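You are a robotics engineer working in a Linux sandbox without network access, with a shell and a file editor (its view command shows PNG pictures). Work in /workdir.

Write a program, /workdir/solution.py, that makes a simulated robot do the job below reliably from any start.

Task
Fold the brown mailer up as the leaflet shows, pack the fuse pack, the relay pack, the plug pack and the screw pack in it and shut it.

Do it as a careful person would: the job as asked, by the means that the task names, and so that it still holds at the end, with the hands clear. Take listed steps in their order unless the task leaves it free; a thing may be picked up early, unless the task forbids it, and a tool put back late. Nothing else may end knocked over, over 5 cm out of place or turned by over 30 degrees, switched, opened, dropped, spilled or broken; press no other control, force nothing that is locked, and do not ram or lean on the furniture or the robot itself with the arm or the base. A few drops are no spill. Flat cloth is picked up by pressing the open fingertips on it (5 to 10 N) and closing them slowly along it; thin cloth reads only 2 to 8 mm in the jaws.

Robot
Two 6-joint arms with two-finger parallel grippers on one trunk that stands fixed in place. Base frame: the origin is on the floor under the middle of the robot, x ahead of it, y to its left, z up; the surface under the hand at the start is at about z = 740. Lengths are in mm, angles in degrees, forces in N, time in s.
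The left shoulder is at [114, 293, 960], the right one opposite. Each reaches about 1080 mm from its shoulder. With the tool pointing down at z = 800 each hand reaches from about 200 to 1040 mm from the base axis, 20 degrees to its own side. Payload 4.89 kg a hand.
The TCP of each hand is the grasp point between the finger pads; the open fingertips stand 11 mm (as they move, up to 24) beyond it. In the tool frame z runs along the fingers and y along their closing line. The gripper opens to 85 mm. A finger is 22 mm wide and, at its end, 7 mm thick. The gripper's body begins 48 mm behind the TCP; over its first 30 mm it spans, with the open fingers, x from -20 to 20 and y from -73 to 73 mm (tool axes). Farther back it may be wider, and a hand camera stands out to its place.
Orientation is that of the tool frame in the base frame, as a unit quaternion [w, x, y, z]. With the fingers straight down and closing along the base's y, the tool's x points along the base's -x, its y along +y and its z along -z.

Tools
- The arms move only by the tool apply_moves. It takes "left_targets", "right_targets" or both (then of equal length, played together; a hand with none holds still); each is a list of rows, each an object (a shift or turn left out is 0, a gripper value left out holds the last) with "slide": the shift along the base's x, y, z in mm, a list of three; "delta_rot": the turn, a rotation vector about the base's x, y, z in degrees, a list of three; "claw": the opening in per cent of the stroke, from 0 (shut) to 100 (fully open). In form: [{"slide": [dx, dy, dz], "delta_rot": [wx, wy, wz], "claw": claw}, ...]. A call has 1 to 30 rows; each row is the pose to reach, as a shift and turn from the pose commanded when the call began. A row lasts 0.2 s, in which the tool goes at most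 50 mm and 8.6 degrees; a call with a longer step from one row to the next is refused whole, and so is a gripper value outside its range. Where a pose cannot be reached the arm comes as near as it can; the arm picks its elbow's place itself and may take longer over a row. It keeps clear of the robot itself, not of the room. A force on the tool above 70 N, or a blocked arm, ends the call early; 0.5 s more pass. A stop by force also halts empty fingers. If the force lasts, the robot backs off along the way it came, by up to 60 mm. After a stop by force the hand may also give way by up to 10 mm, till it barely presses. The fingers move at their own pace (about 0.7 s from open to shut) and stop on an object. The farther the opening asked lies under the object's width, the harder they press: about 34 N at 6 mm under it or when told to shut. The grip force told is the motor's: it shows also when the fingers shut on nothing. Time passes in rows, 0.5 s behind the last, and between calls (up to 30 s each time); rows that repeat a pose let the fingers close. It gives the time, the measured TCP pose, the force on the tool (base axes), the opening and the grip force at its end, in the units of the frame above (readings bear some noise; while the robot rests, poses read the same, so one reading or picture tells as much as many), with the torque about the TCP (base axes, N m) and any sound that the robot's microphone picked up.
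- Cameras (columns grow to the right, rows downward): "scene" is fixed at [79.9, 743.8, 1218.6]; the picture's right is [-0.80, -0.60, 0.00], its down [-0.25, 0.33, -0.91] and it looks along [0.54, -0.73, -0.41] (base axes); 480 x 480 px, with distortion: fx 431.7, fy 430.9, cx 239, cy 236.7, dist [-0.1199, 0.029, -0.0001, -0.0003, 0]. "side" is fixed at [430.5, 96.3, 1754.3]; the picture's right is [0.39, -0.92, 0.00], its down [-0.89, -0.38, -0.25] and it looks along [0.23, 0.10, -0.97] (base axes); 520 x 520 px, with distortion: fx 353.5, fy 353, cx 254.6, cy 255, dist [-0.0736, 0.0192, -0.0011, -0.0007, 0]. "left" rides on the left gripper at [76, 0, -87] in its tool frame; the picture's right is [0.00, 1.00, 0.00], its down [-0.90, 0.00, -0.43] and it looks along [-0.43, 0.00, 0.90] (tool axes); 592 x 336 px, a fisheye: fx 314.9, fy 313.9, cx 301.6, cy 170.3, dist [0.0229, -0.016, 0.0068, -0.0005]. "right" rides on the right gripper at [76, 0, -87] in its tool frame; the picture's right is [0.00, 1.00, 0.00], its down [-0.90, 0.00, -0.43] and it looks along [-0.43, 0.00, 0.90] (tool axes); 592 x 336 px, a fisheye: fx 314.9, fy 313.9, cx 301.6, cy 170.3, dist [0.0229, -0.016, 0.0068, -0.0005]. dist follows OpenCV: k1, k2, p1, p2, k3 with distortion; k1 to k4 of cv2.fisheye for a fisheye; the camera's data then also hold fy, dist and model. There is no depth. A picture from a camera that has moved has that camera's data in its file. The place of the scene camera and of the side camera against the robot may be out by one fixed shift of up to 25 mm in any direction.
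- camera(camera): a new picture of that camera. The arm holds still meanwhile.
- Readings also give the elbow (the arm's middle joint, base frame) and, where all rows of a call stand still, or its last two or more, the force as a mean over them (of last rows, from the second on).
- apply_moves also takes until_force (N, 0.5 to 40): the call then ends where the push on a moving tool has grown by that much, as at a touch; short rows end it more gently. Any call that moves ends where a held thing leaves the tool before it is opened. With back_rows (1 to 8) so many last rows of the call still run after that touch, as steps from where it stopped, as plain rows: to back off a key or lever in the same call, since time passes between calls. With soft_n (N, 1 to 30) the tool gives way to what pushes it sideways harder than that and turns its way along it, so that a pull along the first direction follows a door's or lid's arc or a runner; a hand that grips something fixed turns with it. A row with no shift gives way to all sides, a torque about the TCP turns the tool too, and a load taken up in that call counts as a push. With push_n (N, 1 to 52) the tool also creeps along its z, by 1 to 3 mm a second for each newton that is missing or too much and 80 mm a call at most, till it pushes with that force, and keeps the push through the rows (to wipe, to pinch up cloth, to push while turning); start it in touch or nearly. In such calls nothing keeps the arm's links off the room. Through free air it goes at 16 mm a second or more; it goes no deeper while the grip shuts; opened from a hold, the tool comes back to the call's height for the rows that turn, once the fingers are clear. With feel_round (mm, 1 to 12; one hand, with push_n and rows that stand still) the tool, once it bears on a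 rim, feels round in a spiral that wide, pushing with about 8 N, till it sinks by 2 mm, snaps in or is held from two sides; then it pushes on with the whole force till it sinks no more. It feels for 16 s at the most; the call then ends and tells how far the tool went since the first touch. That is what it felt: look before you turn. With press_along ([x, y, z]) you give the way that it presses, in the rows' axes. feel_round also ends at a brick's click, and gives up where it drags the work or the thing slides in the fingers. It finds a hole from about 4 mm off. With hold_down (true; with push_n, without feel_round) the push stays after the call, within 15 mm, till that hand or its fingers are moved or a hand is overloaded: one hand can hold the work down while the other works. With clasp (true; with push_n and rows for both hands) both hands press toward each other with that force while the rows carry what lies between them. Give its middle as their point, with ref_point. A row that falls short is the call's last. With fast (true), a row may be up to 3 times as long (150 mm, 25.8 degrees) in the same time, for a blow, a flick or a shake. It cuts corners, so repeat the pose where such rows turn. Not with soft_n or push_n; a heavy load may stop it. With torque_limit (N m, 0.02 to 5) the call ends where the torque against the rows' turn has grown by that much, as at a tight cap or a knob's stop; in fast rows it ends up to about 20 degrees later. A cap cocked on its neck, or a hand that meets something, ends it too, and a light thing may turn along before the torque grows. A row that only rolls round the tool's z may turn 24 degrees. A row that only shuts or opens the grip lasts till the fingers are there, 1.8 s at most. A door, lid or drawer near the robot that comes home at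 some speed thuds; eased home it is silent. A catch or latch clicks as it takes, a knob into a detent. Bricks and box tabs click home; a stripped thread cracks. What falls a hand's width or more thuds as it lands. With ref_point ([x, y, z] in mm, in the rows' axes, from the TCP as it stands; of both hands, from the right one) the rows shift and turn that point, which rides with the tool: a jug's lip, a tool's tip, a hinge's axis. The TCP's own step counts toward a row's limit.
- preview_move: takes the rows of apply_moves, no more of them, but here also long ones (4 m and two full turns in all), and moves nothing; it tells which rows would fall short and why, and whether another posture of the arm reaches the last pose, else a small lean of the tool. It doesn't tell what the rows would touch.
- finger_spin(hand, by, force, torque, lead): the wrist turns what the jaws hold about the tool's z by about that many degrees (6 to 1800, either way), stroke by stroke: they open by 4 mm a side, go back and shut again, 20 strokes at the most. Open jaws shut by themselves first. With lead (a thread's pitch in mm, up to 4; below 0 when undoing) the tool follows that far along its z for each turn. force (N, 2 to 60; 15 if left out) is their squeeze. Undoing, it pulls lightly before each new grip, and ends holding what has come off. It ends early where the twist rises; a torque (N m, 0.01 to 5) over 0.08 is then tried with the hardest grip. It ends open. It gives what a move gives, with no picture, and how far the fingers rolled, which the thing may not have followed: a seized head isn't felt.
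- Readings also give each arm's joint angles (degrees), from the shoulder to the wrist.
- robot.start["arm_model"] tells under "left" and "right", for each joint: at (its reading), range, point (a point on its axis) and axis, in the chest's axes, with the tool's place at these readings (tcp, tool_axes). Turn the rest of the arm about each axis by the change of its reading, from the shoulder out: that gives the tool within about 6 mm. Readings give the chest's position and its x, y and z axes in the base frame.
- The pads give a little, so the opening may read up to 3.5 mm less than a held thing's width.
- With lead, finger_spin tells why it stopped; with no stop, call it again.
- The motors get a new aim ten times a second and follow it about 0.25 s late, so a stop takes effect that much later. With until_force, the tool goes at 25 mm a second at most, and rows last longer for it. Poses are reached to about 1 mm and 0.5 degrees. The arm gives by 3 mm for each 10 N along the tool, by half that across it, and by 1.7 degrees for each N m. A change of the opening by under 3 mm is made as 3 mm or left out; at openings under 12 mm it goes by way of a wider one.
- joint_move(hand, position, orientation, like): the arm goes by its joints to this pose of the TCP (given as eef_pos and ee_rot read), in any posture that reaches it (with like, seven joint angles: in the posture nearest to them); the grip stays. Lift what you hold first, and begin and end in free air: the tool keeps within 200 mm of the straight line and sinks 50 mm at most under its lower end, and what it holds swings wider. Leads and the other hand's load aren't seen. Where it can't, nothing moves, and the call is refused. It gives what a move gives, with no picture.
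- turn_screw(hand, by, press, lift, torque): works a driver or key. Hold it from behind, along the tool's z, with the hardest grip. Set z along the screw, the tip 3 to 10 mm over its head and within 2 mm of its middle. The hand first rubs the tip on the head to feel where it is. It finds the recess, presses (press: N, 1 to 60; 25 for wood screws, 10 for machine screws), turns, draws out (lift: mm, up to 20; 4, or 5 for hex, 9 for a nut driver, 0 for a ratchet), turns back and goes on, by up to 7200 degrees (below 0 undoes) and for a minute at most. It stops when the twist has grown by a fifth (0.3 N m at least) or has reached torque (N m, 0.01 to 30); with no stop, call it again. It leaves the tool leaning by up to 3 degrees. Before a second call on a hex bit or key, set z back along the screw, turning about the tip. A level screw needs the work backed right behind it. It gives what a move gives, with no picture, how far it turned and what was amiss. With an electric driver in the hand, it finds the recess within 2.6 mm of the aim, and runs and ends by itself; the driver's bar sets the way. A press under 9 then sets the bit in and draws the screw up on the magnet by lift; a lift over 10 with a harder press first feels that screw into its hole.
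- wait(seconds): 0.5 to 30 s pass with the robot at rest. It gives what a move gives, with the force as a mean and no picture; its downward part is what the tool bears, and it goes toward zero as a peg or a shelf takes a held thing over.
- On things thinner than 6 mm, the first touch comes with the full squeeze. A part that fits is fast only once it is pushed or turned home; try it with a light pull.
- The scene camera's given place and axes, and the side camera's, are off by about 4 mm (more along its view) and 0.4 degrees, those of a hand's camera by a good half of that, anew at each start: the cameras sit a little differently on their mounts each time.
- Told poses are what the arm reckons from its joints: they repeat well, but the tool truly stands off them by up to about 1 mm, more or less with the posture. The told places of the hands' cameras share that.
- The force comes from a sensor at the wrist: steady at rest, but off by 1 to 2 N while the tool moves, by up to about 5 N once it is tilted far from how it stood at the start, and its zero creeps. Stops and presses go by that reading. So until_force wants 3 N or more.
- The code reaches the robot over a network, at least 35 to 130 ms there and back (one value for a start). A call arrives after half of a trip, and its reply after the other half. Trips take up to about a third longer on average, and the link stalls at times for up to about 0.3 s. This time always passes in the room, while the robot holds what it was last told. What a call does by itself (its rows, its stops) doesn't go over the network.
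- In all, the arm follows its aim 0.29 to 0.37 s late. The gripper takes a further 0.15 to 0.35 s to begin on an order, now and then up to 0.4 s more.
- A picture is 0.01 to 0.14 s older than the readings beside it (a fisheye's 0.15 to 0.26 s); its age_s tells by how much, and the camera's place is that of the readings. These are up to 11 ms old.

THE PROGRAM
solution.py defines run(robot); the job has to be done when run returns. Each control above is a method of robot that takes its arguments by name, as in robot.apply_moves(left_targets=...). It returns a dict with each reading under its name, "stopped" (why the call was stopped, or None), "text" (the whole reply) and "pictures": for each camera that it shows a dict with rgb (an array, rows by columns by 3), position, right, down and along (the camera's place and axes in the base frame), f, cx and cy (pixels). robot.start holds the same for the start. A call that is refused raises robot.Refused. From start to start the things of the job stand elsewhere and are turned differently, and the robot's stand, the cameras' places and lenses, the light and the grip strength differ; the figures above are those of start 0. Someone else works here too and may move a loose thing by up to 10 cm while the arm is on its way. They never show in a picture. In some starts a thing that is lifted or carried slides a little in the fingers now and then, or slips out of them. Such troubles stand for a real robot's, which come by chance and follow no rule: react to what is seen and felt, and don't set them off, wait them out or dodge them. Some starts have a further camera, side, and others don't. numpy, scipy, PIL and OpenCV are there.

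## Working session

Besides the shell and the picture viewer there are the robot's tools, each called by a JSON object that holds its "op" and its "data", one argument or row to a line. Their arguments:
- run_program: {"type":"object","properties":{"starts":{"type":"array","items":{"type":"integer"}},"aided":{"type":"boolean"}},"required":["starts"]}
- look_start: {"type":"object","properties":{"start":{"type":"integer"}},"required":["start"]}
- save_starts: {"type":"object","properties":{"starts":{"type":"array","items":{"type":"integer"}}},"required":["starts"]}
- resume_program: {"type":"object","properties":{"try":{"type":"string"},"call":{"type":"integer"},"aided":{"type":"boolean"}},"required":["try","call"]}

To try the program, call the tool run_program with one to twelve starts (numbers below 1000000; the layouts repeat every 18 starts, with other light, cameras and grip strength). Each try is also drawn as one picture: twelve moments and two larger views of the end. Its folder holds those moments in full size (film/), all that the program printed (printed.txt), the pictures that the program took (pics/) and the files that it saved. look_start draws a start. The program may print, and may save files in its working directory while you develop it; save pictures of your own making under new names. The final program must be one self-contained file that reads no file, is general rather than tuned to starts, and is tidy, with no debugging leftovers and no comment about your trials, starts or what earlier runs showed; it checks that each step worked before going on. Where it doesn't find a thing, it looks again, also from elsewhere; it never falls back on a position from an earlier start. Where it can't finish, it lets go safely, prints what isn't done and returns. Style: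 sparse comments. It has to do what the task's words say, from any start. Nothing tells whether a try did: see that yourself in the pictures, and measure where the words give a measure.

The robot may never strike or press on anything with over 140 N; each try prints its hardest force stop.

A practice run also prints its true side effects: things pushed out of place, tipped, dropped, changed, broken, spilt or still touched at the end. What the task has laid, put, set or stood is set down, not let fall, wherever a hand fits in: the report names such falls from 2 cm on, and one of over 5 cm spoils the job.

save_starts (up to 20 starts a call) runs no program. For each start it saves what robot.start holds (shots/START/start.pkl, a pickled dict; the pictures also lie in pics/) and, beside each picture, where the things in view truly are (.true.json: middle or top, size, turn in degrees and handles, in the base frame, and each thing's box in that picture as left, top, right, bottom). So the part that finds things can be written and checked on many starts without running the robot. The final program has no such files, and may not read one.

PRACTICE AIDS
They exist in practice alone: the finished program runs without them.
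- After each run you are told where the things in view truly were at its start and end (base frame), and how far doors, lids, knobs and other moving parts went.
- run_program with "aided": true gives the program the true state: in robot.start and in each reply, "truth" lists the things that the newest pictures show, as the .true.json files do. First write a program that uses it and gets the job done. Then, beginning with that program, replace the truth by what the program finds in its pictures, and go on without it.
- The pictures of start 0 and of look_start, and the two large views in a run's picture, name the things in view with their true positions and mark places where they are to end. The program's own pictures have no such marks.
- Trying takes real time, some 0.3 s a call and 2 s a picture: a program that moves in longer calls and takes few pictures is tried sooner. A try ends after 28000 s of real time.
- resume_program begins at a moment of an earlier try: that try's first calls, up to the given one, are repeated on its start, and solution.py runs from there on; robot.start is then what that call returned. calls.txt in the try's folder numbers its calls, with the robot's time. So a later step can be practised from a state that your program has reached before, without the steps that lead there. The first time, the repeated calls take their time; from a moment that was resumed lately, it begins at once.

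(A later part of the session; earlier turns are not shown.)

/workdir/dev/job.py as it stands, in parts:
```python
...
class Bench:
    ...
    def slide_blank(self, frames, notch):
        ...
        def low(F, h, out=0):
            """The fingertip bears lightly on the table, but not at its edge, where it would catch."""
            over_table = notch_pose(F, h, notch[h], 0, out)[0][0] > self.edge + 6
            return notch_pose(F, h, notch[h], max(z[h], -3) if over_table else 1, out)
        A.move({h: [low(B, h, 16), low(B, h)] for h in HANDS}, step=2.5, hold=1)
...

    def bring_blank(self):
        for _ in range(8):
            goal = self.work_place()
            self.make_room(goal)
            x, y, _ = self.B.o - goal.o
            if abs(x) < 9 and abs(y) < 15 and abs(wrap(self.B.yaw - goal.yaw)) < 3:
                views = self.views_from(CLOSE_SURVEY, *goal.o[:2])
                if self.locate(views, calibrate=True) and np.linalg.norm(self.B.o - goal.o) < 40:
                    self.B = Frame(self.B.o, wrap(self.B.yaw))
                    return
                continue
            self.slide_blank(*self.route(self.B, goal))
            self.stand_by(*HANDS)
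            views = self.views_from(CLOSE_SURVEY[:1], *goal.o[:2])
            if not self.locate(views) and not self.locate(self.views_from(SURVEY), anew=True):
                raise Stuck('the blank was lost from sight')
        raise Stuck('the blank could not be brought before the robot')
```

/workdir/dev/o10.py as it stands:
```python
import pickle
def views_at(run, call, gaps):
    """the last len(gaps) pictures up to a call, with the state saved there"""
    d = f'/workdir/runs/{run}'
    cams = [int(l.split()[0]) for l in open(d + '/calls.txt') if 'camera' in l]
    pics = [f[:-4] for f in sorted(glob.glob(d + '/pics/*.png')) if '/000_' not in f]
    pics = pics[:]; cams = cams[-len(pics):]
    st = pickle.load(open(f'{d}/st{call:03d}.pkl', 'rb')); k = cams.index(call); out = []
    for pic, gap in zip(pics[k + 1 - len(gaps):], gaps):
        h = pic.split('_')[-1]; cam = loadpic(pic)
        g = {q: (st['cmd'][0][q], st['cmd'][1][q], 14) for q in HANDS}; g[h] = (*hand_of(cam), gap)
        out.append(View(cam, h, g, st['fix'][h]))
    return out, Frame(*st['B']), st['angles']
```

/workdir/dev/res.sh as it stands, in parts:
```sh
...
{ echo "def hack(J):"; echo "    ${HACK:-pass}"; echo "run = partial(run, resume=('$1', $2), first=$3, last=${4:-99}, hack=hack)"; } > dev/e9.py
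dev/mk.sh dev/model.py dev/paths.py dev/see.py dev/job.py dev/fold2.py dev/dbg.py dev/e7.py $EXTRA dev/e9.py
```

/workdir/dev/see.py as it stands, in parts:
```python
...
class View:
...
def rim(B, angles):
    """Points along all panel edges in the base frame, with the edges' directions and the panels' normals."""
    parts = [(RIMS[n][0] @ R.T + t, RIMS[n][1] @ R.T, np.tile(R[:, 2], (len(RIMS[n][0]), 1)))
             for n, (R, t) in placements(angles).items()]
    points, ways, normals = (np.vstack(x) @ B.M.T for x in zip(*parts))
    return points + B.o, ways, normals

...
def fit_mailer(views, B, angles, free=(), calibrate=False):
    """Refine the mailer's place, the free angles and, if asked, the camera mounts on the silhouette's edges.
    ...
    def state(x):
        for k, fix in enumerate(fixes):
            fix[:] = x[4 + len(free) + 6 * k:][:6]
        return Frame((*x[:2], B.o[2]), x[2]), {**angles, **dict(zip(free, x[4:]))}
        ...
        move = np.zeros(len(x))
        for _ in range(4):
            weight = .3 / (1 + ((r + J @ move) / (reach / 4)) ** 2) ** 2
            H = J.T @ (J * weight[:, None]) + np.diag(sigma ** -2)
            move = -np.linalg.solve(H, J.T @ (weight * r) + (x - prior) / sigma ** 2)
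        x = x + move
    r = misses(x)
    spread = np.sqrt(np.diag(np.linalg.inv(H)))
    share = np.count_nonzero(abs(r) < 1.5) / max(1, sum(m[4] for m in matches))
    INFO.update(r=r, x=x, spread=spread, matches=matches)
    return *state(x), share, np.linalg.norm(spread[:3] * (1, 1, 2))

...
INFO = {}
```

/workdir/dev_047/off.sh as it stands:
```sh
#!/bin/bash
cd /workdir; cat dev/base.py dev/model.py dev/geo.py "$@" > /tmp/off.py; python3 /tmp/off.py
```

```bash
cd /workdir && cat dev/fold2.py
```

```text
STACKS = {'fuse': -29, 'relay': -29, 'plug': 29, 'screw': 29}
# The least, the usual and the greatest angle of a crease after its step.
SQUARE = (83, 89, 95)
TUCKED = (70, 86, 110)
SPLAYED = (-90, -40, 30)


class Folder(Bench):
    """The steps of the leaflet. A side s is -1 or 1, and each side is worked by the hand that stands there."""

    def look(self, s, *more, **expected):
        """Refit the mailer, its loose walls and the named creases on what one hand sees from its side."""
        A, h = self.A, HAND[s]
        free = sorted({'back', 'front', 'lid', *expected})
        views, back = [], []
        for view in more:
            way = view(self.B, s)
            A.follow(h, back + [watch_pose(self.B, s)] + way)
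            views, back = views + self.snap(h), way[-2::-1]
        for out in (0, 70):
            A.follow(h, back + [watch_pose(self.B, s, out)])
            views, back = views + self.snap(h), []
            B, self.angles, *_ = fit_mailer(views, self.B, {**self.angles, **expected}, free)
            for names in [list(expected)] if 'lid' in expected else zip(expected):
                self.angles = likeliest(views, B, self.angles, names)
            if self.locate(views, free=free):
                return views
        raise Stuck('the mailer does not look as it should')

    def fold(self, s, step, *views, tries=3, **wanted):
        """Repeat a step till the named creases are seen to stand as wanted."""
        for _ in range(tries):
            try:
                step(s)
            except Blocked:
                self.note('RETRY blocked')
                self.withdraw(s)
            self.look(s, *views, **{name: usual for name, (_, usual, _) in wanted.items()})
            wrong = [name for name, (least, _, most) in wanted.items() if not least <= self.angles[name] <= most]
            if not wrong:
                return
            self.note(f'RETRY {wrong}')
        raise Stuck('a crease would not take its fold: ' + ', '.join(wrong))

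    def let_go(self, s):
        A, h = self.A, HAND[s]
        A.sync(h)
        A.go(h, A.p[h] + UP * 28, None, A.gap(h) + 5 if A.gap(h) > 5 else None)
        A.sync(h)

    def withdraw(self, s):
        A, h = self.A, HAND[s]
        self.let_go(s)
        A.go(h, A.p[h] - A.R[h][:, 2] * 90, step=20)

    def over(self, pose, height):
        return above(pose, self.B.o[2] + height)

    def scoop(self, s, E, length, angle=0, gap=40, lead=-1, roll=8):
        """Get one finger below a panel's free edge. A flat panel is first lifted with the other finger's corner."""
        A, h = self.A, HAND[s]
        inward = E.M[:, 1]
        depth = (gap + 12) * sin(roll)
        if angle > 14:
            under = scoop_pose(E, length - 2, angle - 6, -lead, -4 * lead, -roll * lead, depth, gap)
            A.follow(h, [self.over(shifted(under, -inward * 30), 100), shifted(under, -inward * 30), under])
            return E, angle - 6, depth
        first = scoop_pose(E, length, 0, lead, 5 * lead, 0, gap=gap)
        A.follow(h, [shifted(first, UP * 4 - inward * 6)], hold=1)
        self.touch(h, -UP, 7)
        rise = UP * (max(A.p[h][2] - first[0][2], -1.2) + .4)
        rest = A.force(h) @ inward
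        for give in (2.2, 4, 6, 8):
            A.follow(h, [shifted(first, rise + inward * give)], step=5, hold=2)
            push = rest - A.force(h) @ inward
            if push > 2.5:
                break
        else:
            raise Blocked('the edge of a panel was not felt')
        self.note(f'edge {rise[2]:.1f} {give} {push:.1f}')
        E = Frame(E.o + inward * (give - push / 2.7) + rise, E.yaw)
        a = np.degrees(np.arcsin(depth / length))
        pose = lambda k, finger, yaw, d=0: scoop_pose(E, length - 2, a * k, finger, yaw * lead, -roll * k * lead, d, gap)
        A.follow(h, [pose(k, lead, 5) for k in (0, .25, .5, .75, 1)]
                 + [pose(1, lead, 2.5), pose(1, lead, 0), pose(1, -lead, -2, depth), pose(1, -lead, -4, depth)])
        self.note('scooped')
        return E, a, depth

    def overbend(self, s, pose, start, goal, seconds, press=0):
        """Bend a crease far past square and dwell there: it then keeps about 0.6 of the bend."""
        way = [shifted(pose(a), -UP * press * np.interp(a, [goal - 25, goal], [0, 1])) for a in steps(start, goal, 8)[1:]]
        self.A.follow(HAND[s], way, hold=int(seconds * 5))
        self.note('overbent')

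    def break_back_crease(self, s):
        """Hold the back wall flat and lift the floor, so that the lid's crease carries no load; then rock it back."""
        A = self.A
        if A.presses:
            self.withdraw(-1)
            self.stand_by(*HANDS)
        if self.angles.get('back', 0) < 8:
            self.angles = {}
            self.bring_blank()
        B = self.B
        E = Frame(B.P(0, WALL_V, 0), B.yaw)
        length = WALL_V + LID_V
        grip = press_pose(B, 0, 94, lean(-22, -36, -90))
        start = shifted(scoop_pose(E, length, 0, -1, -5, 0), -E.M[:, 1] * 6)
        A.move({'left': [self.over(grip, 120), shifted(grip, UP * 25), shifted(grip, UP)],
                'right': [self.over(start, 120), self.over(start, 30)]})
        A.press('left', 24)
        E, a0, depth = self.scoop(s, E, length, self.angles.get('back', 0), roll=14)
        pose = lambda a: scoop_pose(E, length - 2, a, 1, 4, 14, depth)
        A.follow('right', [pose(a) for a in (*steps(a0, 45, 3)[1:], *steps(45, 111, 7)[1:])], hold=20)
        self.note('up')
        A.follow('right', [pose(a) for a in steps(111, 60, 10)[1:]])
        R = lean(-20, 0, -90)
        side = lambda a: at(B, against(V(-180, WALL_V - 54 * cos(a), CARD + 54 * sin(a)), V(0, sin(a), cos(a)), R, 60), R, 60)
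        self.let_go(-1)
        A.follow('left', [shifted(side(75), UP * 50 + B.M[:, 1] * 40)])
        A.move({'left': [side(a) for a in steps(75, 0, 6)], 'right': [pose(max(a - 15, 5)) for a in steps(75, 0, 6)]})
        A.go('right', A.p['right'] - B.M[:, 1] * 15 + UP * 5)
        A.press('left', 40)
        A.follow('right', [at(B, (50, -135, 90), lean(15), 30)])
        self.note('rocked')

    def set_back_wall(self, s):
        A, B = self.A, self.B
        pose = lambda a: back_wall_pose(B, a)
        entry = self.angles['back'] - 6
        if entry < 84:
            A.follow('right', [at(B, (195, 10, 80), lean(30)), at(B, (195, 70, 55), lean(45, -20)),
                               shifted(pose(entry), B.M @ V(100, 0, 4)), pose(entry)])
            self.note('entry')
            self.overbend(s, pose, entry, 160, 10, press=11)
            away = [shifted(pose(78), B.M @ d) for d in (V(8, 4, 28), V(110, 0, 32))]
            A.follow('right', [pose(a) for a in (*steps(160, 84, 10), 78)] + away)
            self.note('eased')
        push = lambda a: wall_pose(B, 1, a, 72, Rz(-15) @ lean(55, 15), True, 42)
        beside = shifted(push(120), B.M @ V(110, 0, 25))
        A.follow('right', [beside] + [push(a) for a in (120, 105, 98, 93, 89, 89, 110, 120)] + [beside])
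        self.note('squared')

    def hold_corner(self):
        """The left hand moves from the side panel to the floor's back corner, out of the front wall's way."""
        A, B = self.A, self.B
        R = lean(-45, 12)
        grip = press_pose(B, -76, 27, R)
        self.let_go(-1)
        A.follow('left', [press_pose(B, -165, -10, R, z=30), press_pose(B, -100, 15, R, z=14),
                          shifted(grip, UP * 8), shifted(grip, UP)])
        A.press('left', 40)

    def set_front_wall(self, s):
        A, B = self.A, self.B
        E = Frame(B.P(-44, -WALL_V, 0), B.yaw)
        def pose(a):
            k = np.interp(a, [40, 95], [0, 1])
            return scoop_pose(E, HEIGHT - np.interp(a, [15, 45, 90], [2, 1, 0]), a, 1, 4 * (1 - k), 8 + 4 * k, depth + 3 * k,
                              40 * (1 - k), x=26 - 10 * k, front=np.interp(a, [100, 135], [0, 13]))
        push = lambda a: wall_pose(B, -1, a, 20, lean(15), True, 50)
        if self.angles['front'] < 90:
            start = shifted(scoop_pose(E, HEIGHT, 0, -1, -5, 0), -E.M[:, 1] * 6)
            A.follow('right', [at(B, (90, -100, 100), lean(10), 40), self.over(start, 70), self.over(start, 30)])
            E, a0, depth = self.scoop(s, E, HEIGHT, min(self.angles['front'], 45))
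            A.follow('right', [pose(a) for a in steps(a0, 95, 5)[1:]])
            self.note('up')
            self.overbend(s, pose, 95, 160, 10, press=6)
            A.follow('right', [pose(a) for a in steps(160, 80, 10)] + [self.over(pose(80), 96)])
        way = [push(a) for a in (112, 100, 95, 90, 90, 100)]
        A.follow('right', [self.over(way[0], 96), *way, self.over(way[-1], 110)])
        self.note('front done')

    def hold_floor(self):
        A, B = self.A, self.B
        grip = floor_pose(B)
        A.follow('right', [back_off(grip, 110), shifted(grip, UP)])
        A.press('right', 24)
        self.let_go(-1)
        A.follow('left', [at(B, (-120, 0, 50), lean(-45, 10)), at(B, (-180, -20, 100), lean(-30))])
        self.note('held')
        self.look(-1)

    def set_ears(self, s):
        A, B, h = self.A, self.B, HAND[s]
        for w in (-1, 1):
            pose = lambda a: ear_pose(B, s, w, a, EAR_U, *((29, 11, 45, 0) if w < 0 else (30, 16, 51, 10)))
            entry = shifted(pose(-62), B.M @ V(0, 6 * w, 0))
            A.follow(h, [back_off(entry, 90), entry] + [pose(a) for a in steps(-62, 90, 12)])
            self.note('ear 90')
            self.overbend(s, pose, 90, 146, 5)
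            A.follow(h, [pose(a) for a in steps(146, 70, 12)[1:]] + [back_off(pose(70), 90)])
            self.note('ear done')

    def square_walls(self, s):
        """Folding the ears pushes the walls out; leaning walls would lift the ears into the side wall's way."""
        B = self.B
        for pose in (lambda a: back_wall_pose(B, a, s), lambda a: wall_pose(B, -1, a, 66 * s, lean(45 * s, 15), False)):
            beside = shifted(pose(72), B.M @ V(110 * s, 0, 30))
            self.A.follow(HAND[s], [beside] + [pose(a) for a in (72, 80, 86, 92, 92, 72)] + [beside])
            self.note('squared')

    def raise_side(self, s):
        """Break the side wall's crease, so that it stands high enough for a finger to get below it."""
        A, B, h = self.A, self.B, HAND[s]
        E = Frame(B.P(s * SIDE_U, 0, 0), B.yaw + 90 * s)
        length = TAB_U - 1 - SIDE_U
        start = shifted(scoop_pose(E, length, 0, s, 5 * s, 0, gap=46), -E.M[:, 1] * 6)
        A.follow(h, [self.over(start, 130), self.over(start, 60)])
        E, a0, depth = self.scoop(s, E, length, self.angles.get('outer' + SIDE[s], 0), gap=46, lead=s, roll=12)
        pose = lambda a: scoop_pose(E, length - np.interp(a, [15, 45], [2, 1.5]), a, -s, -4 * s, -12 * s, depth, 46)
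        A.follow(h, [pose(a) for a in steps(a0, 80, 5)[1:]], hold=15)
        self.note('side')
        away = shifted(pose(36), -E.M[:, 1] * 25)
        A.follow(h, [pose(a) for a in steps(80, 36, 12)[1:]] + [away, shifted(away, UP * 70)])
        self.note('eased')

    def latch(self, s):
        """Squeeze the inner wall against the ears, then drag it down and wiggle it till its tabs click into the floor."""
        A, h = self.A, HAND[s]
        A.heard = ''
        for lower in (13, 10, 15, 8, 12, 14):
            pose = lambda bend: shifted(roll_pose(self.B, s, 90, bend), -UP * np.interp(bend, [162, 172], [0, lower]))
            for bends in ((162,), (165, 168), (171, 174), (177, 180)):
                A.follow(h, [pose(bend) for bend in bends], hold=1)
            A.go(h, gap=2)
            self.note(f'bent {A.last[h + "_gripper_force"]}')
            p, R, _ = pose(180)
            for z, yaw in ((3, 0), (6, 0), (9, 0), (11, 3), (12, -3)):
                A.go(h, p - UP * z, Rz(yaw) @ R, step=3, hold=1)
                self.note(f'dragged {z}')
                if 'click' in A.heard:
                    A.go(h, p, R, 24)
                    return
            self.note('RETRY latch')
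            A.go(h, p, R, 24)
        raise Stuck('the tabs of a side wall did not click home')

    def roll_side(self, s):
        A, B, h = self.A, self.B, HAND[s]
        pose = lambda *k: roll_pose(B, s, *k)
        entry = pose(min(self.angles['outer' + SIDE[s]] - 4, 34), 0, 0)
        A.follow(h, [self.over(back_off(entry, 75), 150), back_off(entry, 75), entry])
        self.note('entry')
        A.follow(h, [pose(*k, 0) for k in ((50, 2), (60, 5), (70, 8), (80, 11), (90, 15), (90, 30), (90, 42))])
        A.follow(h, [pose(90, 42 + gap / 5, gap) for gap in steps(0, 56, 9)[1:]], hold=2)
        self.note('opened')
        A.follow(h, [pose(90, k) for k in steps(52, 156, 10)[1:]], hold=1)
        self.latch(s)
        top = lambda z, gap: at(B, (s * 89.5, -16, z), lean(-8 * s, 3), gap)
        A.follow(h, [top(74, 24)] + [top(74, 0)] * 3 + [top(65, 0)])
        A.press(h, 26)
        self.note('seated')
        self.let_go(s)
        self.angles.update({name + SIDE[s]: 90 for name in ('fear', 'bear', 'top', 'inner')})

    def hold_wall(self, s):
        """One hand takes over holding the box down, on a finished side wall, and the other lets go."""
        A, B = self.A, self.B
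        grip = wall_top_pose(B, s)
        A.follow(HAND[s], [shifted(grip, B.M @ V(s * 20, -10, 40)), shifted(grip, UP * 12), shifted(grip, UP * 2)])
        A.press(HAND[s], 34)
        self.note('held')
        if HAND[-s] in A.presses:
            self.withdraw(-s)
        self.look(-s)

    def release(self, s):
        self.withdraw(s)
        self.look(s)
        self.stand_by(*HANDS)

    def stow(self, name):
        """Set a pack on the floor of the box or on the pack that lies there."""
        A, u = self.A, STACKS[name]
        held = lambda u, v, z: pack_pose(self.B.P(u, v, z + PACK_HEIGHT / 2), self.B.yaw + 90, PACK_HEIGHT, PACKS[name][1])
        for _ in range(6):
            h = self.grasp(name)
            if not h:
                return
            s = 1 if h == 'right' else -1
            out, ahead, _ = self.B.inv(A.p[h])
            round_lid = [held(s * 210, ahead, 30)] if ahead > 40 and abs(out) < 210 else []
            with suppress(Slipped):
                self.carry([(A.p[h] + UP * 30, None, None), *round_lid, held(s * 210, -10, 30)])
                self.look(-s)
                self.carry([held(s * 170, -10, 40), held(s * 140, -10, 76), held(u, -4, 76), held(u, 2, 62), held(u, 2, 46)])
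                self.set_down(6)
            slipped, self.carried = self.carried, None
            self.note('SLIP' if slipped else 'set down')
            A.follow(h, [self.over((A.p[h], None, None), 84), held(u, -12, 100)])
            seen = find_pack(self.snap(h) + self.look(s), name, self.B, self.angles)
            self.note('stowed', seen)
            if seen and (slipped or not self.boxed(self.packs[name])):
                self.packs[name] = seen
            elif slipped:
                self.hunt(name)
        raise Stuck(f'the {name} pack could not be put in the box')

    def set_wing(self, s):
        A, B, h = self.A, self.B, HAND[s]
        pose = lambda a: ear_pose(B, s, 1, a, WING_U, 38, 112, 58, 6)
        A.follow(h, [at(B, (s * 185, -10, 140), lean(50 * s)), back_off(pose(-25), 45)] + [pose(a) for a in steps(-25, 90, 12)])
        self.note('wing 90')
        self.overbend(s, pose, 90, 160, 8)
        A.follow(h, [pose(a) for a in steps(160, 76, 12)[1:]] + [back_off(pose(76), 60)])
        self.note('wing done')

    def break_flap(self, s):
        A, B, h = self.A, self.B, HAND[s]
        pose = lambda flap, gap, depth=30: flap_pinch_pose(B, s, 0, flap, gap, depth)
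        start = self.angles.get('flap', 0)
        A.follow(h, [at(B, (s * 150, 0, 240), lean(0, 0, 90 * s), 30), pose(start, 30, -20), pose(start, 30)])
        A.go(h, gap=0)
        self.note('pinched')
        A.follow(h, [pose(a, 0) for a in steps(start, 78, 8)[1:]], hold=15)
        self.note('bent')
        A.follow(h, [pose(a, 0) for a in steps(78, 45, 8)[1:]])
        A.go(h, gap=30)
        A.follow(h, [pose(45, 30, -15), at(B, (s * 135, -20, 225), lean(0, 10, 90 * s), 30)])
        self.note('flap done')

    def reopen_lid(self, s):
        """Take a flap that has stayed outside, bend the lid back and bend the flap well under."""
        A, h = self.A, HAND[s]
        pose = partial(flap_pinch_pose, self.B, s)
        lid, flap = self.angles['lid'], self.angles['flap']
        grip = pose(lid, flap, 70, 24, 55)
        A.follow(h, [at(self.B, (s * 135, -90, 200), lean(0, 30, 90 * s), 70), back_off(grip, 60), grip])
        A.go(h, gap=0)
        self.note('pinched')
        way = [pose(lid + k * (-40 - lid), flap + k * (118 - flap), 0, 24, 55 + 23 * k) for k in steps(0, 1, .08)]
        A.follow(h, way, hold=25)
        self.note('bent')
        A.follow(h, [pose(a, 70 - a * 1.2, 0, 24) for a in steps(-40, 0, 8)])
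        A.go(h, gap=30)
        A.follow(h, [pose(0, 70, 30, -20), at(self.B, (s * 135, -40, 215), lean(0, 20, 90 * s), 30)])
        self.note('reopened')
        self.look(s, top_view, lid=0, flap=70)

    def shut_lid(self, s):
        """Hold the flap curled under the lid till it is well behind the front wall, then push the lid home."""
        if self.angles['lid'] > 25 and self.angles['flap'] < 75:
            self.reopen_lid(s)
        A, B, h = self.A, self.B, HAND[s]
        lid = self.angles['lid']
        aside = lambda u, gap: at(B, (s * u, 0, 235), lean(0, 10, 90 * s), gap)
        if lid < 60:
            pose = partial(corner_pose, B, s)
            lid = lid if lid > 12 else 0
            entry = pose(lid, 35)
            A.follow(h, [aside(135, entry[2]), aside(10, entry[2]), shifted(entry, UP * 25), entry])
            self.note('entry')
            for a, b in ((35, 75), (75, 122)):
                A.follow(h, [pose(lid, f) for f in steps(a, b, 7)[1:]], hold=2)
            self.note('flap in')
            A.follow(h, [pose(t) for t in steps(lid, 62, 4)[1:]], hold=1)
            self.note('lid 62')
            A.follow(h, [pose(t) for t in steps(62, 74, 2)[1:]], hold=1)
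            self.note('lid 74')
        else:
            A.follow(h, [aside(135, 42), aside(10, 42), lid_pose(B, s, 55), lid_pose(B, s, 74)])
        A.follow(h, [lid_pose(B, s, t) for t in steps(74, 92, 2)[1:]], hold=25)
        self.note('down')
        A.follow(h, [shifted(lid_pose(B, s, 90), UP * z) for z in (3, 8, 15, 25, 40, 70)])
        self.note('lifted')

    def plan(self):
        """Each entry: what it does, the method and its arguments."""
        fold = lambda *a, **k: partial(self.fold, *a, **k)
        def side(s):
            outer = 'outer' + SIDE[s]
            return [(f'raise the {HAND[s]} side', fold(s, self.raise_side, **{outer: (27, 36, 70)})),
                    (f'roll the {HAND[s]} side in', fold(s, self.roll_side, tries=1, **{outer: (80, 90, 100)}))]
        return [('find the things', self.survey),
                ('break the back crease', fold(1, self.break_back_crease, back=(32, 52, 95))),
                ('raise the back wall', fold(1, self.set_back_wall, back=SQUARE, bearL=SPLAYED, bearR=SPLAYED)),
                (None, self.hold_corner),
                ('raise the front wall', fold(1, self.set_front_wall, front=SQUARE, fearL=SPLAYED, fearR=SPLAYED)),
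                ('fold the right ears in', fold(1, self.set_ears, fearR=TUCKED, bearR=TUCKED)),
                (None, self.hold_floor),
                ('fold the left ears in', fold(-1, self.set_ears, fearL=TUCKED, bearL=TUCKED)),
                (None, fold(-1, self.square_walls, back=SQUARE, front=SQUARE)),
                *side(-1),
                (None, partial(self.hold_wall, -1)),
                *side(1),
                (None, partial(self.release, -1)),
                *[(f'pack the {name} pack', partial(self.stow, name)) for name in PACKS],
                (None, partial(self.look, -1)),
                (None, partial(self.hold_wall, -1)),
                ('fold the right wing in', fold(1, self.set_wing, top_view, wingR=(80, 91, 125))),
                (None, partial(self.hold_wall, 1)),
                ('fold the left wing in', fold(-1, self.set_wing, top_view, wingL=(80, 91, 125))),
                ('bend the tuck flap', fold(-1, self.break_flap, top_view, flap=(25, 42, 90))),
                ('shut the lid', fold(-1, self.shut_lid, top_view, low_view, lid=(80, 89, 100), flap=(75, 90, 125))),
                (None, partial(self.release, 1))]

    def give_up(self):
        """Set down what is held, and take both hands off the work."""
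        actions = [partial(self.set_down, 6)] if self.carried else []
        actions += [partial(self.withdraw, s) for s, h in HAND.items() if self.A.pos(h)[2] < self.B.o[2] + 220]
        for action in actions + [partial(self.stand_by, *HANDS)]:
            try:
                action()
            except (Stuck, self.A.robot.Refused) as trouble:
                print('While letting go:', trouble)


def run(robot):
    job = Folder(robot)
    todo = job.plan()
    try:
        while todo:
            job.note(f'--- step {len(job.plan()) - len(todo)}')
            todo[0][1]()
            todo.pop(0)
        print('The mailer is folded, packed and shut.')
    except Exception as trouble:
        print(f'Stopped: {trouble}. Not done:', ', '.join(what for what, _ in todo if what) or 'the last look at the box')
        job.give_up()
```

```bash
cd /workdir && grep -n "fit search" runs/066_start102/log.txt | cut -c1-200; cat > dev/o11.py <<'EOF'
for run, call in (('066_start102', 76), ('066_start102', 86)):
    try:
        views, B, ang = views_at(run, call, [20, 20])
    except Exception as e:
        print(run, call, 'ERR', e); continue
    B2, found, share, spread = fit_mailer(views, B, ang)
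    r = INFO['r']
    n = sum(m[4] for m in INFO['matches'])
    print(run, call, B2.o, B2.yaw, share, spread, n, len(r), [round(np.count_nonzero(abs(r) < t) / n, 2) for t in (1, 1.5, 2, 2.5, 3)])
EOF
dev/off.sh dev/paths.py dev/see.py dev/tv.py dev/o10.py dev/o11.py
```

```text
2:[12 13s] fit search=True share 0.99 spread 0.3  err [ 0.3 -1.8  0.3] 0.1
19:[59 83s] fit search=False share 0.70 spread 0.6  err [ 1.1 -1.9 -1.4] 0.0
22:[72 111s] fit search=False share 0.97 spread 0.4  err [-0.3 -0.5 -1.4] 0.5
23:[76 116s] fit search=False share 0.60 spread 0.4  err [-1.1  0.4 -1.4] 0.3
24:[76 116s] fit search=True share 0.58 spread 0.4  err [-1.2  0.4 -1.4] 0.3
25:[82 124s] fit search=False share 0.96 spread 0.4  err [-0.4 -0.5 -1.4] 0.5
26:[86 128s] fit search=False share 0.57 spread 0.4  err [-1.1  0.1 -1.4] 0.4
27:[86 128s] fit search=True share 0.57 spread 0.4  err [-1.1  0.2 -1.4] 0.4
28:[92 136s] fit search=False share 0.92 spread 0.4  err [-0.6 -0.5 -1.4] 0.5
29:[96 141s] fit search=False share 0.64 spread 0.4  err [-1.4  0.  -1.4] 0.4
32:[109 167s] fit search=False share 0.99 spread 0.3  err [-1.   0.7 -1.4] -0.2
33:[113 171s] fit search=False share 0.68 spread 0.4  err [-1.4  0.8 -1.4] -0.2
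36:[125 188s] fit search=False share 0.99 spread 0.3  err [-0.8  0.6 -1.4] -0.2
37:[129 192s] fit search=False share 0.74 spread 0.4  err [-1.1  0.7 -1.4] -0.2
40:[141 209s] fit search=False share 0.99 spread 0.3  err [-0.7  1.1 -1.4] 0.4
41:[153 222s] fit search=False share 0.99 spread 0.2  err [-0.3  0.8 -1.4] 0.3
46:[171 264s] fit search=False share 0.99 spread 0.7  err [-0.5  0.3 -1.4] -0.0 back=53/52
066_start102 76 [723.2 121.6 739.3] 176.33688536485033 0.6445783132530121 0.42041086760270563 166 164 [np.float64(0.48), np.float64(0.64), np.float64(0.87), np.float64(0.97), np.float64(0.98)]
066_start102 86 [723.1 121.8 739.3] 176.43261036689603 0.5644171779141104 0.3852155665344441 163 161 [np.float64(0.44), np.float64(0.56), np.float64(0.84), np.float64(0.97), np.float64(0.98)]
```

```bash
cd /workdir && python3 - <<'EOF'
import re
p='dev/see.py'; s=open(p).read()
old="""    share = np.count_nonzero(abs(r) < 1.5) / max(1, sum(m[4] for m in matches))
"""
new="""    points = rim(*state(x))[0]
    per_mm = np.concatenate([v.pic['f'] / np.linalg.norm(points[m[0]] - v.place, axis=1) for v, m in zip(views, matches)])
    share = np.count_nonzero(abs(r) < np.maximum(1.5, per_mm)) / max(1, sum(m[4] for m in matches))
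"""
assert old in s
open(p,'w').write(s.replace(old,new))
p='dev/job.py'; s=open(p).read()
old="max(z[h], -3) if over_table else 1, out)"
new="max(z[h], -3) if over_table else max(z[h] + 1.6, 0), out)"
assert old in s
s=s.replace(old,new)
old="""    def bring_blank(self):
        for _ in range(8):"""
new="""    def bring_blank(self):
        for _ in range(12):"""
assert old in s
s=s.replace(old,new)
open(p,'w').write(s)
EOF
dev/off.sh dev/paths.py dev/see.py dev/tv.py dev/o10.py dev/o11.py; grep -h caging runs/06[56]*/log.txt | cut -c1-80 | head -40; cat dev/paths.py
```

```text
066_start102 76 [723.2 121.6 739.3] 176.33688536485033 0.6506024096385542 0.42041086760270563 166 164 [np.float64(0.48), np.float64(0.64), np.float64(0.87), np.float64(0.97), np.float64(0.98)]
066_start102 86 [723.1 121.8 739.3] 176.43261036689603 0.6441717791411042 0.3852155665344441 163 161 [np.float64(0.44), np.float64(0.56), np.float64(0.84), np.float64(0.97), np.float64(0.98)]
[62 90s] caging [-1.2 -1.4]  | l [-139  125    1] F[0 0 1] g0 | r [139 125   0] 
[69 103s] caging [-1.7 -2. ]  | l [-139  125    0] F[0 1 0] g0 | r [139 126   0]
[66 95s] caging [-1.6 -2.2]  | l [-139  125    0] F[0 0 0] g0 | r [139 125   0] 
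[62 86s] caging [-2.1 -2. ]  | l [139 126  -1] F[0 1 0] g0 | r [-140  125    0] 
[79 118s] caging [-2.3 -3.5]  | l [-139  125   -1] F[0 1 1] g0 | r [142 126  -2]
[95 144s] caging [-1.7 -2.6]  | l [-138  126   -1] F[1 0 1] g0 | r [139 125  -1]
[111 168s] caging [-2.  -1.3]  | l [-138  126   -1] F[0 0 0] g0 | r [139 134  -6
[128 201s] caging [-2.9 -2. ]  | l [-139  125   -1] F[0 0 0] g0 | r [139 125  -1
[66 95s] caging [-1.7 -1.4]  | l [-139  125    0] F[0 0 0] g0 | r [139 125   0] 
[49 72s] caging [-1.6 -1.7]  | box [1.9 1.2 0.4] 1 t0 | l [139 125  -1] F[0 0 1]
[66 104s] caging [-2. -1.]  | l [-139  125   -1] F[-1  0  2] g0 | r [139 125   0
[62 88s] caging [-0.8 -1.3]  | box [-1.1  1.9  2.7] -0 t0 | l [139 126   1] F[0 
[99 146s] caging [-1.4 -1.8]  | l [-139  125    2] F[0 0 0] g0 | r [139 125   0]
[116 176s] caging [-1.3 -2. ]  | l [-140  125    0] F[0 0 1] g0 | r [139 125   0
[132 196s] caging [-0.9 -1.5]  | l [-139  125    1] F[0 0 0] g0 | r [139 125   0
[73 100s] caging [-1.6 -1.5]  | l [140 125   0] F[0 0 1] g0 | r [-139  126    0]
[90 130s] caging [-1.8 -1.6]  | l [139 125   0] F[ 0 -1  0] g0 | r [-139  125   
[106 153s] caging [-1.9 -1.5]  | l [-139  125    0] F[-1  0  0] g0 | r [140 125 
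[51 78s] caging [-1.1 -1.4]  | l [139 126   0] F[1 0 0] g0 | r [-139  126    0] 
[68 109s] caging [-1.5 -1.4]  | l [-139  125    0] F[0 0 0] g0 | r [140 125   0]
[62 86s] caging [-1.4 -1.3]  | l [139 126   0] F[0 0 1] g0 | r [-139  126    0] 
[79 116s] caging [-1.8 -1.5]  | l [139 125   0] F[0 0 0] g0 | r [-139  125    0]
[95 138s] caging [-1.3 -1.7]  | l [-139  125    0] F[0 0 1] g0 | r [139 126   0]

# Hand poses in the blank's frame. UPRIGHT: fingers down, closing along u, camera toward the front wall.
UPRIGHT = np.array([[0, -1, 0], [-1, 0, 0], [0, 0, -1.]])

def lean(side=0, front=0, turn=0):
    return Rx(front) @ Ry(side) @ Rz(turn) @ UPRIGHT

def corners(gap, fingers=(-1, 1)):
    """Fingertip corners in the tool frame, from the middle of the tips."""
    h = gap / 2
    profile = ((11, h, 0), (11, h + 6.5, 0), (10, h + 12, -6))
    return np.array([(x * w, f * y, z) for f in fingers for x in (-1, 1) for w, y, z in profile])

def against(point, normal, R, gap=0):
    """Where the middle of the tips is when they touch a plane from the side of its normal."""
    return np.asarray(point, float) - normal * (corners(gap) @ R.T @ normal).min()

def finger_on(point, normal, R, finger):
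    """Where one finger's inner tip edge is when its nearest corners touch a plane at a point."""
    k = corners(0, (finger,)) @ R.T
    low = (k @ normal).min()
    near = k[k @ normal < low + 1.5].mean(0)
    return point - near + normal * (near @ normal - low)

def at(B, tip, R, gap=0):
    return (B.P(tip) - B.M @ R[:, 2] * tip_len(gap), B.M @ R, gap)

def back_off(pose, by):
    return (pose[0] - pose[1][:, 2] * by, pose[1], pose[2])

def shifted(pose, by):
    return (pose[0] + by, pose[1], pose[2])

def above(pose, z):
    return shifted(pose, UP * max(0, z - pose[0][2]))

def press_pose(B, u, v, R, gap=0, z=CARD):
    return at(B, against((u, v, z), UP, R, gap), R, gap)

def floor_pose(B):
    """The right hand on the floor between the raised walls, leaning away from the left hand's work."""
    return press_pose(B, 26, -2, lean(20.5, 7.5, 43))

def wall_top_pose(B, s, gap=14):
    """The edge of one fingertip on top of a finished side wall, the hand clear of the lid's way."""
    R = lean(35 * s)
    return at(B, finger_on(V(s * 90.5, -16, HEIGHT + CARD), UP, R, s) - s * R[:, 1] * gap / 2, R, gap)

def scoop_pose(E, length, a, finger, yaw, roll, depth=0, gap=40, turn=0, x=None, front=0):
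    """One finger's narrow side on the free edge of a panel that stands at angle a.
    E lies on the crease with y toward the floor; the edge meets the finger `depth` above its tip."""
    R = Rx(front) @ Rz(yaw) @ Ry(roll)
    side = finger * (gap / 2 + 6)
    x = side if x is None else x
    if a <= 90:
        edge = V(x, -length * cos(a) - MID * sin(a), length * sin(a)) - R @ V(0, 0, depth)
    else:
        r = length - depth
        edge = V(x, -r * cos(a) - MID * sin(a), r * sin(a) - MID * cos(a) + MID * min(1, (a - 90) / 20))
    return at(E, edge - R @ V(side, 11, 0), R @ lean(turn=turn), gap)

def back_wall_pose(B, a, s=1):
    k = np.interp(a, [100, 135], [0, 1])
    r = 47
    u = s * (66 - 36 * k)
    R = Rx(np.clip(a - 90, -32, 0)) @ Ry(s * (50 - 45 * k)) @ Rx(np.interp(a, [90, 115, 150], [-19, -24, -5])) @ UPRIGHT
    n = V(0, sin(a), -cos(a))
    c = V(u, WALL_V + r * cos(a), MID + r * sin(a)) + MID * n
    k = corners(0) @ R.T
    k = k[k @ n < (k @ n).min() + 3].mean(0)
    return at(B, against(c - k + n * (k @ n), n, R), R)

def wall_pose(B, w, a, u, R, inside, r=45):
    """Shut fingertips on one face of the front (w = -1) or back wall when it stands at angle a."""
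    n = V(0, w * sin(a), -cos(a)) * (-1 if inside else 1)
    return at(B, against(V(u, w * (WALL_V + r * cos(a)), MID + r * sin(a)) + MID * n, n, R), R)

def ear_pose(B, s, w, a, hinge, r, z, side, front):
    R = Rz(s * w * np.interp(a, [-55, 15], [35, 0])) @ lean(side * s, np.interp(a, [40, 100], [0, front]))
    n = V(s * sin(a), w * cos(a), 0)
    c = V(s * (hinge + r * cos(a)), w * (WALL_V - r * sin(a)), z) + MID * n
    return at(B, against(c, n, R), R)

def roll_pose(B, s, outer, bend, gap=56, v=-16):
    """The inner finger on the side's last panel, the outer finger behind the outer wall."""
    way = lambda a: V(s * cos(a), 0, sin(a))
    a = outer + bend
    r = np.interp(bend, [160, 180], [41, 27])
    n = V(s * sin(a), 0, -cos(a))
    crease = V(s * SIDE_U, v, MID) + HEIGHT * way(outer)
    c = crease + (INNER_U - TOP_U) * way(outer + min(90, bend * .7)) + r * way(a) + MID * n
    tilt = np.interp(a, [40, 100, 180, 220, 248, 252, 270], [58, 30, 18, 0, -18, -18, 0])
    R = lean(s * tilt)
    pad = finger_on(c, n, R, s)
    if bend > 80:
        wide = (SIDE_U + MID - s * pad[0]) / cos(tilt) if tilt > 0 else (pad - crease) @ R[:, 1] * s + MID
        gap = min(gap, wide + np.interp(bend, [85, 120, 150, 165], [6, .7, .7, -1]))
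    return at(B, pad - s * R[:, 1] * gap / 2, R, gap)

def lid_frame(lid):
    """Along the lid from its crease, and out of its outer face."""
    return V(0, -sin(lid), cos(lid)), V(0, cos(lid), sin(lid))

LID_HINGE = V(0, WALL_V, MID + HEIGHT)

def flap_pinch_pose(B, s, lid, flap, gap, depth=30, tilt=90):
    hinge = LID_HINGE + V(20 * s, 0, 0) + lid_frame(lid)[0] * LID_LEN
    return at(B, hinge + lid_frame(lid + flap)[0] * (FLAP_LEN - depth), lean(0, min(lid + flap, tilt), 90 * s), gap)

def lid_lean(s, lid):
    return lean(0, np.interp(lid, [0, 62, 80], [-12, 28, 4]), 90 * s)

def corner_pose(B, s, lid, flap=None):
    """One fingertip on the flap, the other on the lid, both from outside. The first stays above the front wall."""
    along, out = lid_frame(lid)
    hinge = LID_HINGE + V(10 * s, 0, 0) + along * LID_LEN
    curled = np.interp(lid, [60, 74], [122, 102])
    flap = flap or curled
    down, n = lid_frame(lid + flap)
    R = lid_lean(s, lid)
    pad = finger_on(hinge + down * np.interp(lid, [62, 74], [34, 18]) + n * MID, n, R, s)
    across = -s * R[:, 1]
    gap = ((hinge - pad) @ out + MID) / (across @ out) + np.interp(curled - flap, [2, 30], [0, 5])
    return at(B, pad + across * gap / 2, R, gap)

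def lid_pose(B, s, lid):
    """The rear fingertip on the lid, the other ahead of the front wall."""
    along, out = lid_frame(lid)
    R = lid_lean(s, lid)
    gap = np.interp(lid, [74, 80], [42, 58])
    pad = LID_HINGE + V(10 * s, 0, 0) + along * np.interp(lid, [74, 90], [66, 80]) + out * MID
    return at(B, pad + s * R[:, 1] * gap / 2, R, gap)

EYE = V(76, 0, -87)

def eye_pose(target, distance, turn=0, tilt=0, gap=85):
    """The hand camera at a distance from a point that shows clear of the fingers."""
    R = Rz(turn) @ Ry(tilt) @ DOWN
    return (np.asarray(target, float) - R @ (EYE + distance * V(-sin(16), 0, cos(16))), R, gap)

def watch_pose(B, s, out=0):
    """The camera out over one side of the box, from where walls, ears and wings stand against the table."""
    return at(B, (s * (135 + out), 0, 165), lean(s * 8, 0, s * 80), 30)

def top_view(B, s):
    """The way to a view from above, which shows how the wings and the flap stand."""
    return [at(B, (s * 135, 0, 290), lean(0, 0, s * 80), 30), at(B, (-s * 30, 10, 310), lean(-s * 18, 0, s * 80), 85)]

def low_view(B, s):
    """The way to a view along the top of the box, which shows a lid that stands ajar."""
    return [at(B, (s * 215, -10, 100), lean(s * 40, 0, s * 80), 85)]

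NOTCH = V(123, 122, 0)

def stretch(h, point):
    """The level way from an arm's first joint to a point."""
    return (point - (60, 420 if h == 'left' else -420, 0)) * (1, 1, 0)

def notch_pose(B, h, s, z, out=0):
    """Shut fingertips in the notch between a back ear and a wing of the flat blank; far out the hand leans to reach it."""
    tip = (NOTCH + (out, out / 5, z)) * (s, 1, 1)
    way = stretch(h, B.P(tip)) @ B.M
    tilt = np.interp(np.linalg.norm(way), [865, 1000], [0, 35])
    R = turned(np.cross(unit(way), UP) * tilt) @ lean(turn=180 * (HAND[s] != h))
    return at(B, against(tip, UP, R), R)

def pack_pose(middle, yaw, height, gap):
    """The fingers beside a pack, their tips a little over its underside; the hand leans toward its camera."""
    return at(Frame(middle - UP * height / 2, yaw - 90), (0, 0, max(6.5, height - 18)), lean(0, 13), gap)

# Pairs of views: (point ahead and out to the hand's side), distance, turn, tilt.
SURVEY = (((560, 250), 520, 0, 5), ((720, 270), 470, 75, 12), ((720, 100), 430, -75, -10))
WIDER_SURVEY = (((800, 200), 460, 0, -5), ((800, 450), 460, 0, -5), ((520, 480), 460, 0, 10))
CLOSE_SURVEY = (((50, 170), 360, 0, 0), ((50, 150), 340, 75, 34), ((50, 90), 320, -75, -12))
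```

```bash
cd /workdir && sed -i 's/abs(r) < np.maximum(1.5, per_mm))/abs(r) < 1.5 * np.maximum(1, per_mm))/' dev/see.py && dev/off.sh dev/paths.py dev/see.py dev/tv.py dev/o10.py dev/o11.py; grep -n "locate(" dev/job.py dev/fold2.py; grep -h "fit search" runs/065*/log.txt | awk '{print $5}' | sort -n | uniq -c | head -20
```

```text
066_start102 76 [723.2 121.6 739.3] 176.33688536485033 0.7590361445783133 0.42041086760270563 166 164 [np.float64(0.48), np.float64(0.64), np.float64(0.87), np.float64(0.97), np.float64(0.98)]
066_start102 86 [723.1 121.8 739.3] 176.43261036689603 0.7484662576687117 0.3852155665344441 163 161 [np.float64(0.44), np.float64(0.56), np.float64(0.84), np.float64(0.97), np.float64(0.98)]
dev/job.py:38:    def locate(self, views, anew=False, **options):
dev/job.py:55:            if self.locate(views, anew=True, calibrate=True):
dev/job.py:240:        if not self.locate(self.snap(*HANDS)) or np.linalg.norm(self.B.o - B.o) + 2 * abs(self.B.yaw - B.yaw) > 12:
dev/job.py:266:                if self.locate(views, calibrate=True) and np.linalg.norm(self.B.o - goal.o) < 40:
dev/job.py:273:            if not self.locate(views) and not self.locate(self.views_from(SURVEY), anew=True):
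dev/fold2.py:27:            if self.locate(views, free=free):
    209 share
```

```bash
cd /workdir && python3 dev/final.py && python3 -m py_compile solution.py && grep -n "note\|INFO\|truth\|open(" solution.py; timeout 500 dev/off.sh dev/paths.py dev/see.py dev/job.py dev/fold2.py dev/mock.py dev/o3.py 2>&1 | tail -5
```

```text
unused global _
unused global _
1381 lines; longest 129 ; over 140: 0
397s hold_wall held: l.pad:topL=2 l.pad:outerL=3 l.pad:innerL=4 l.pad:fearL=7
404s set_wing wing 90: r.pad:wingR=0 r.back:wingR=0
430s hold_wall held: r.pad:topR=2 r.pad:outerR=3 r.pad:innerR=4 r.pad:fearR=7
441s set_wing wing 90: l.pad:wingL=0 l.back:wingL=0
485s shut_lid entry: l.pad:flap=1 l.back:flap=3
```

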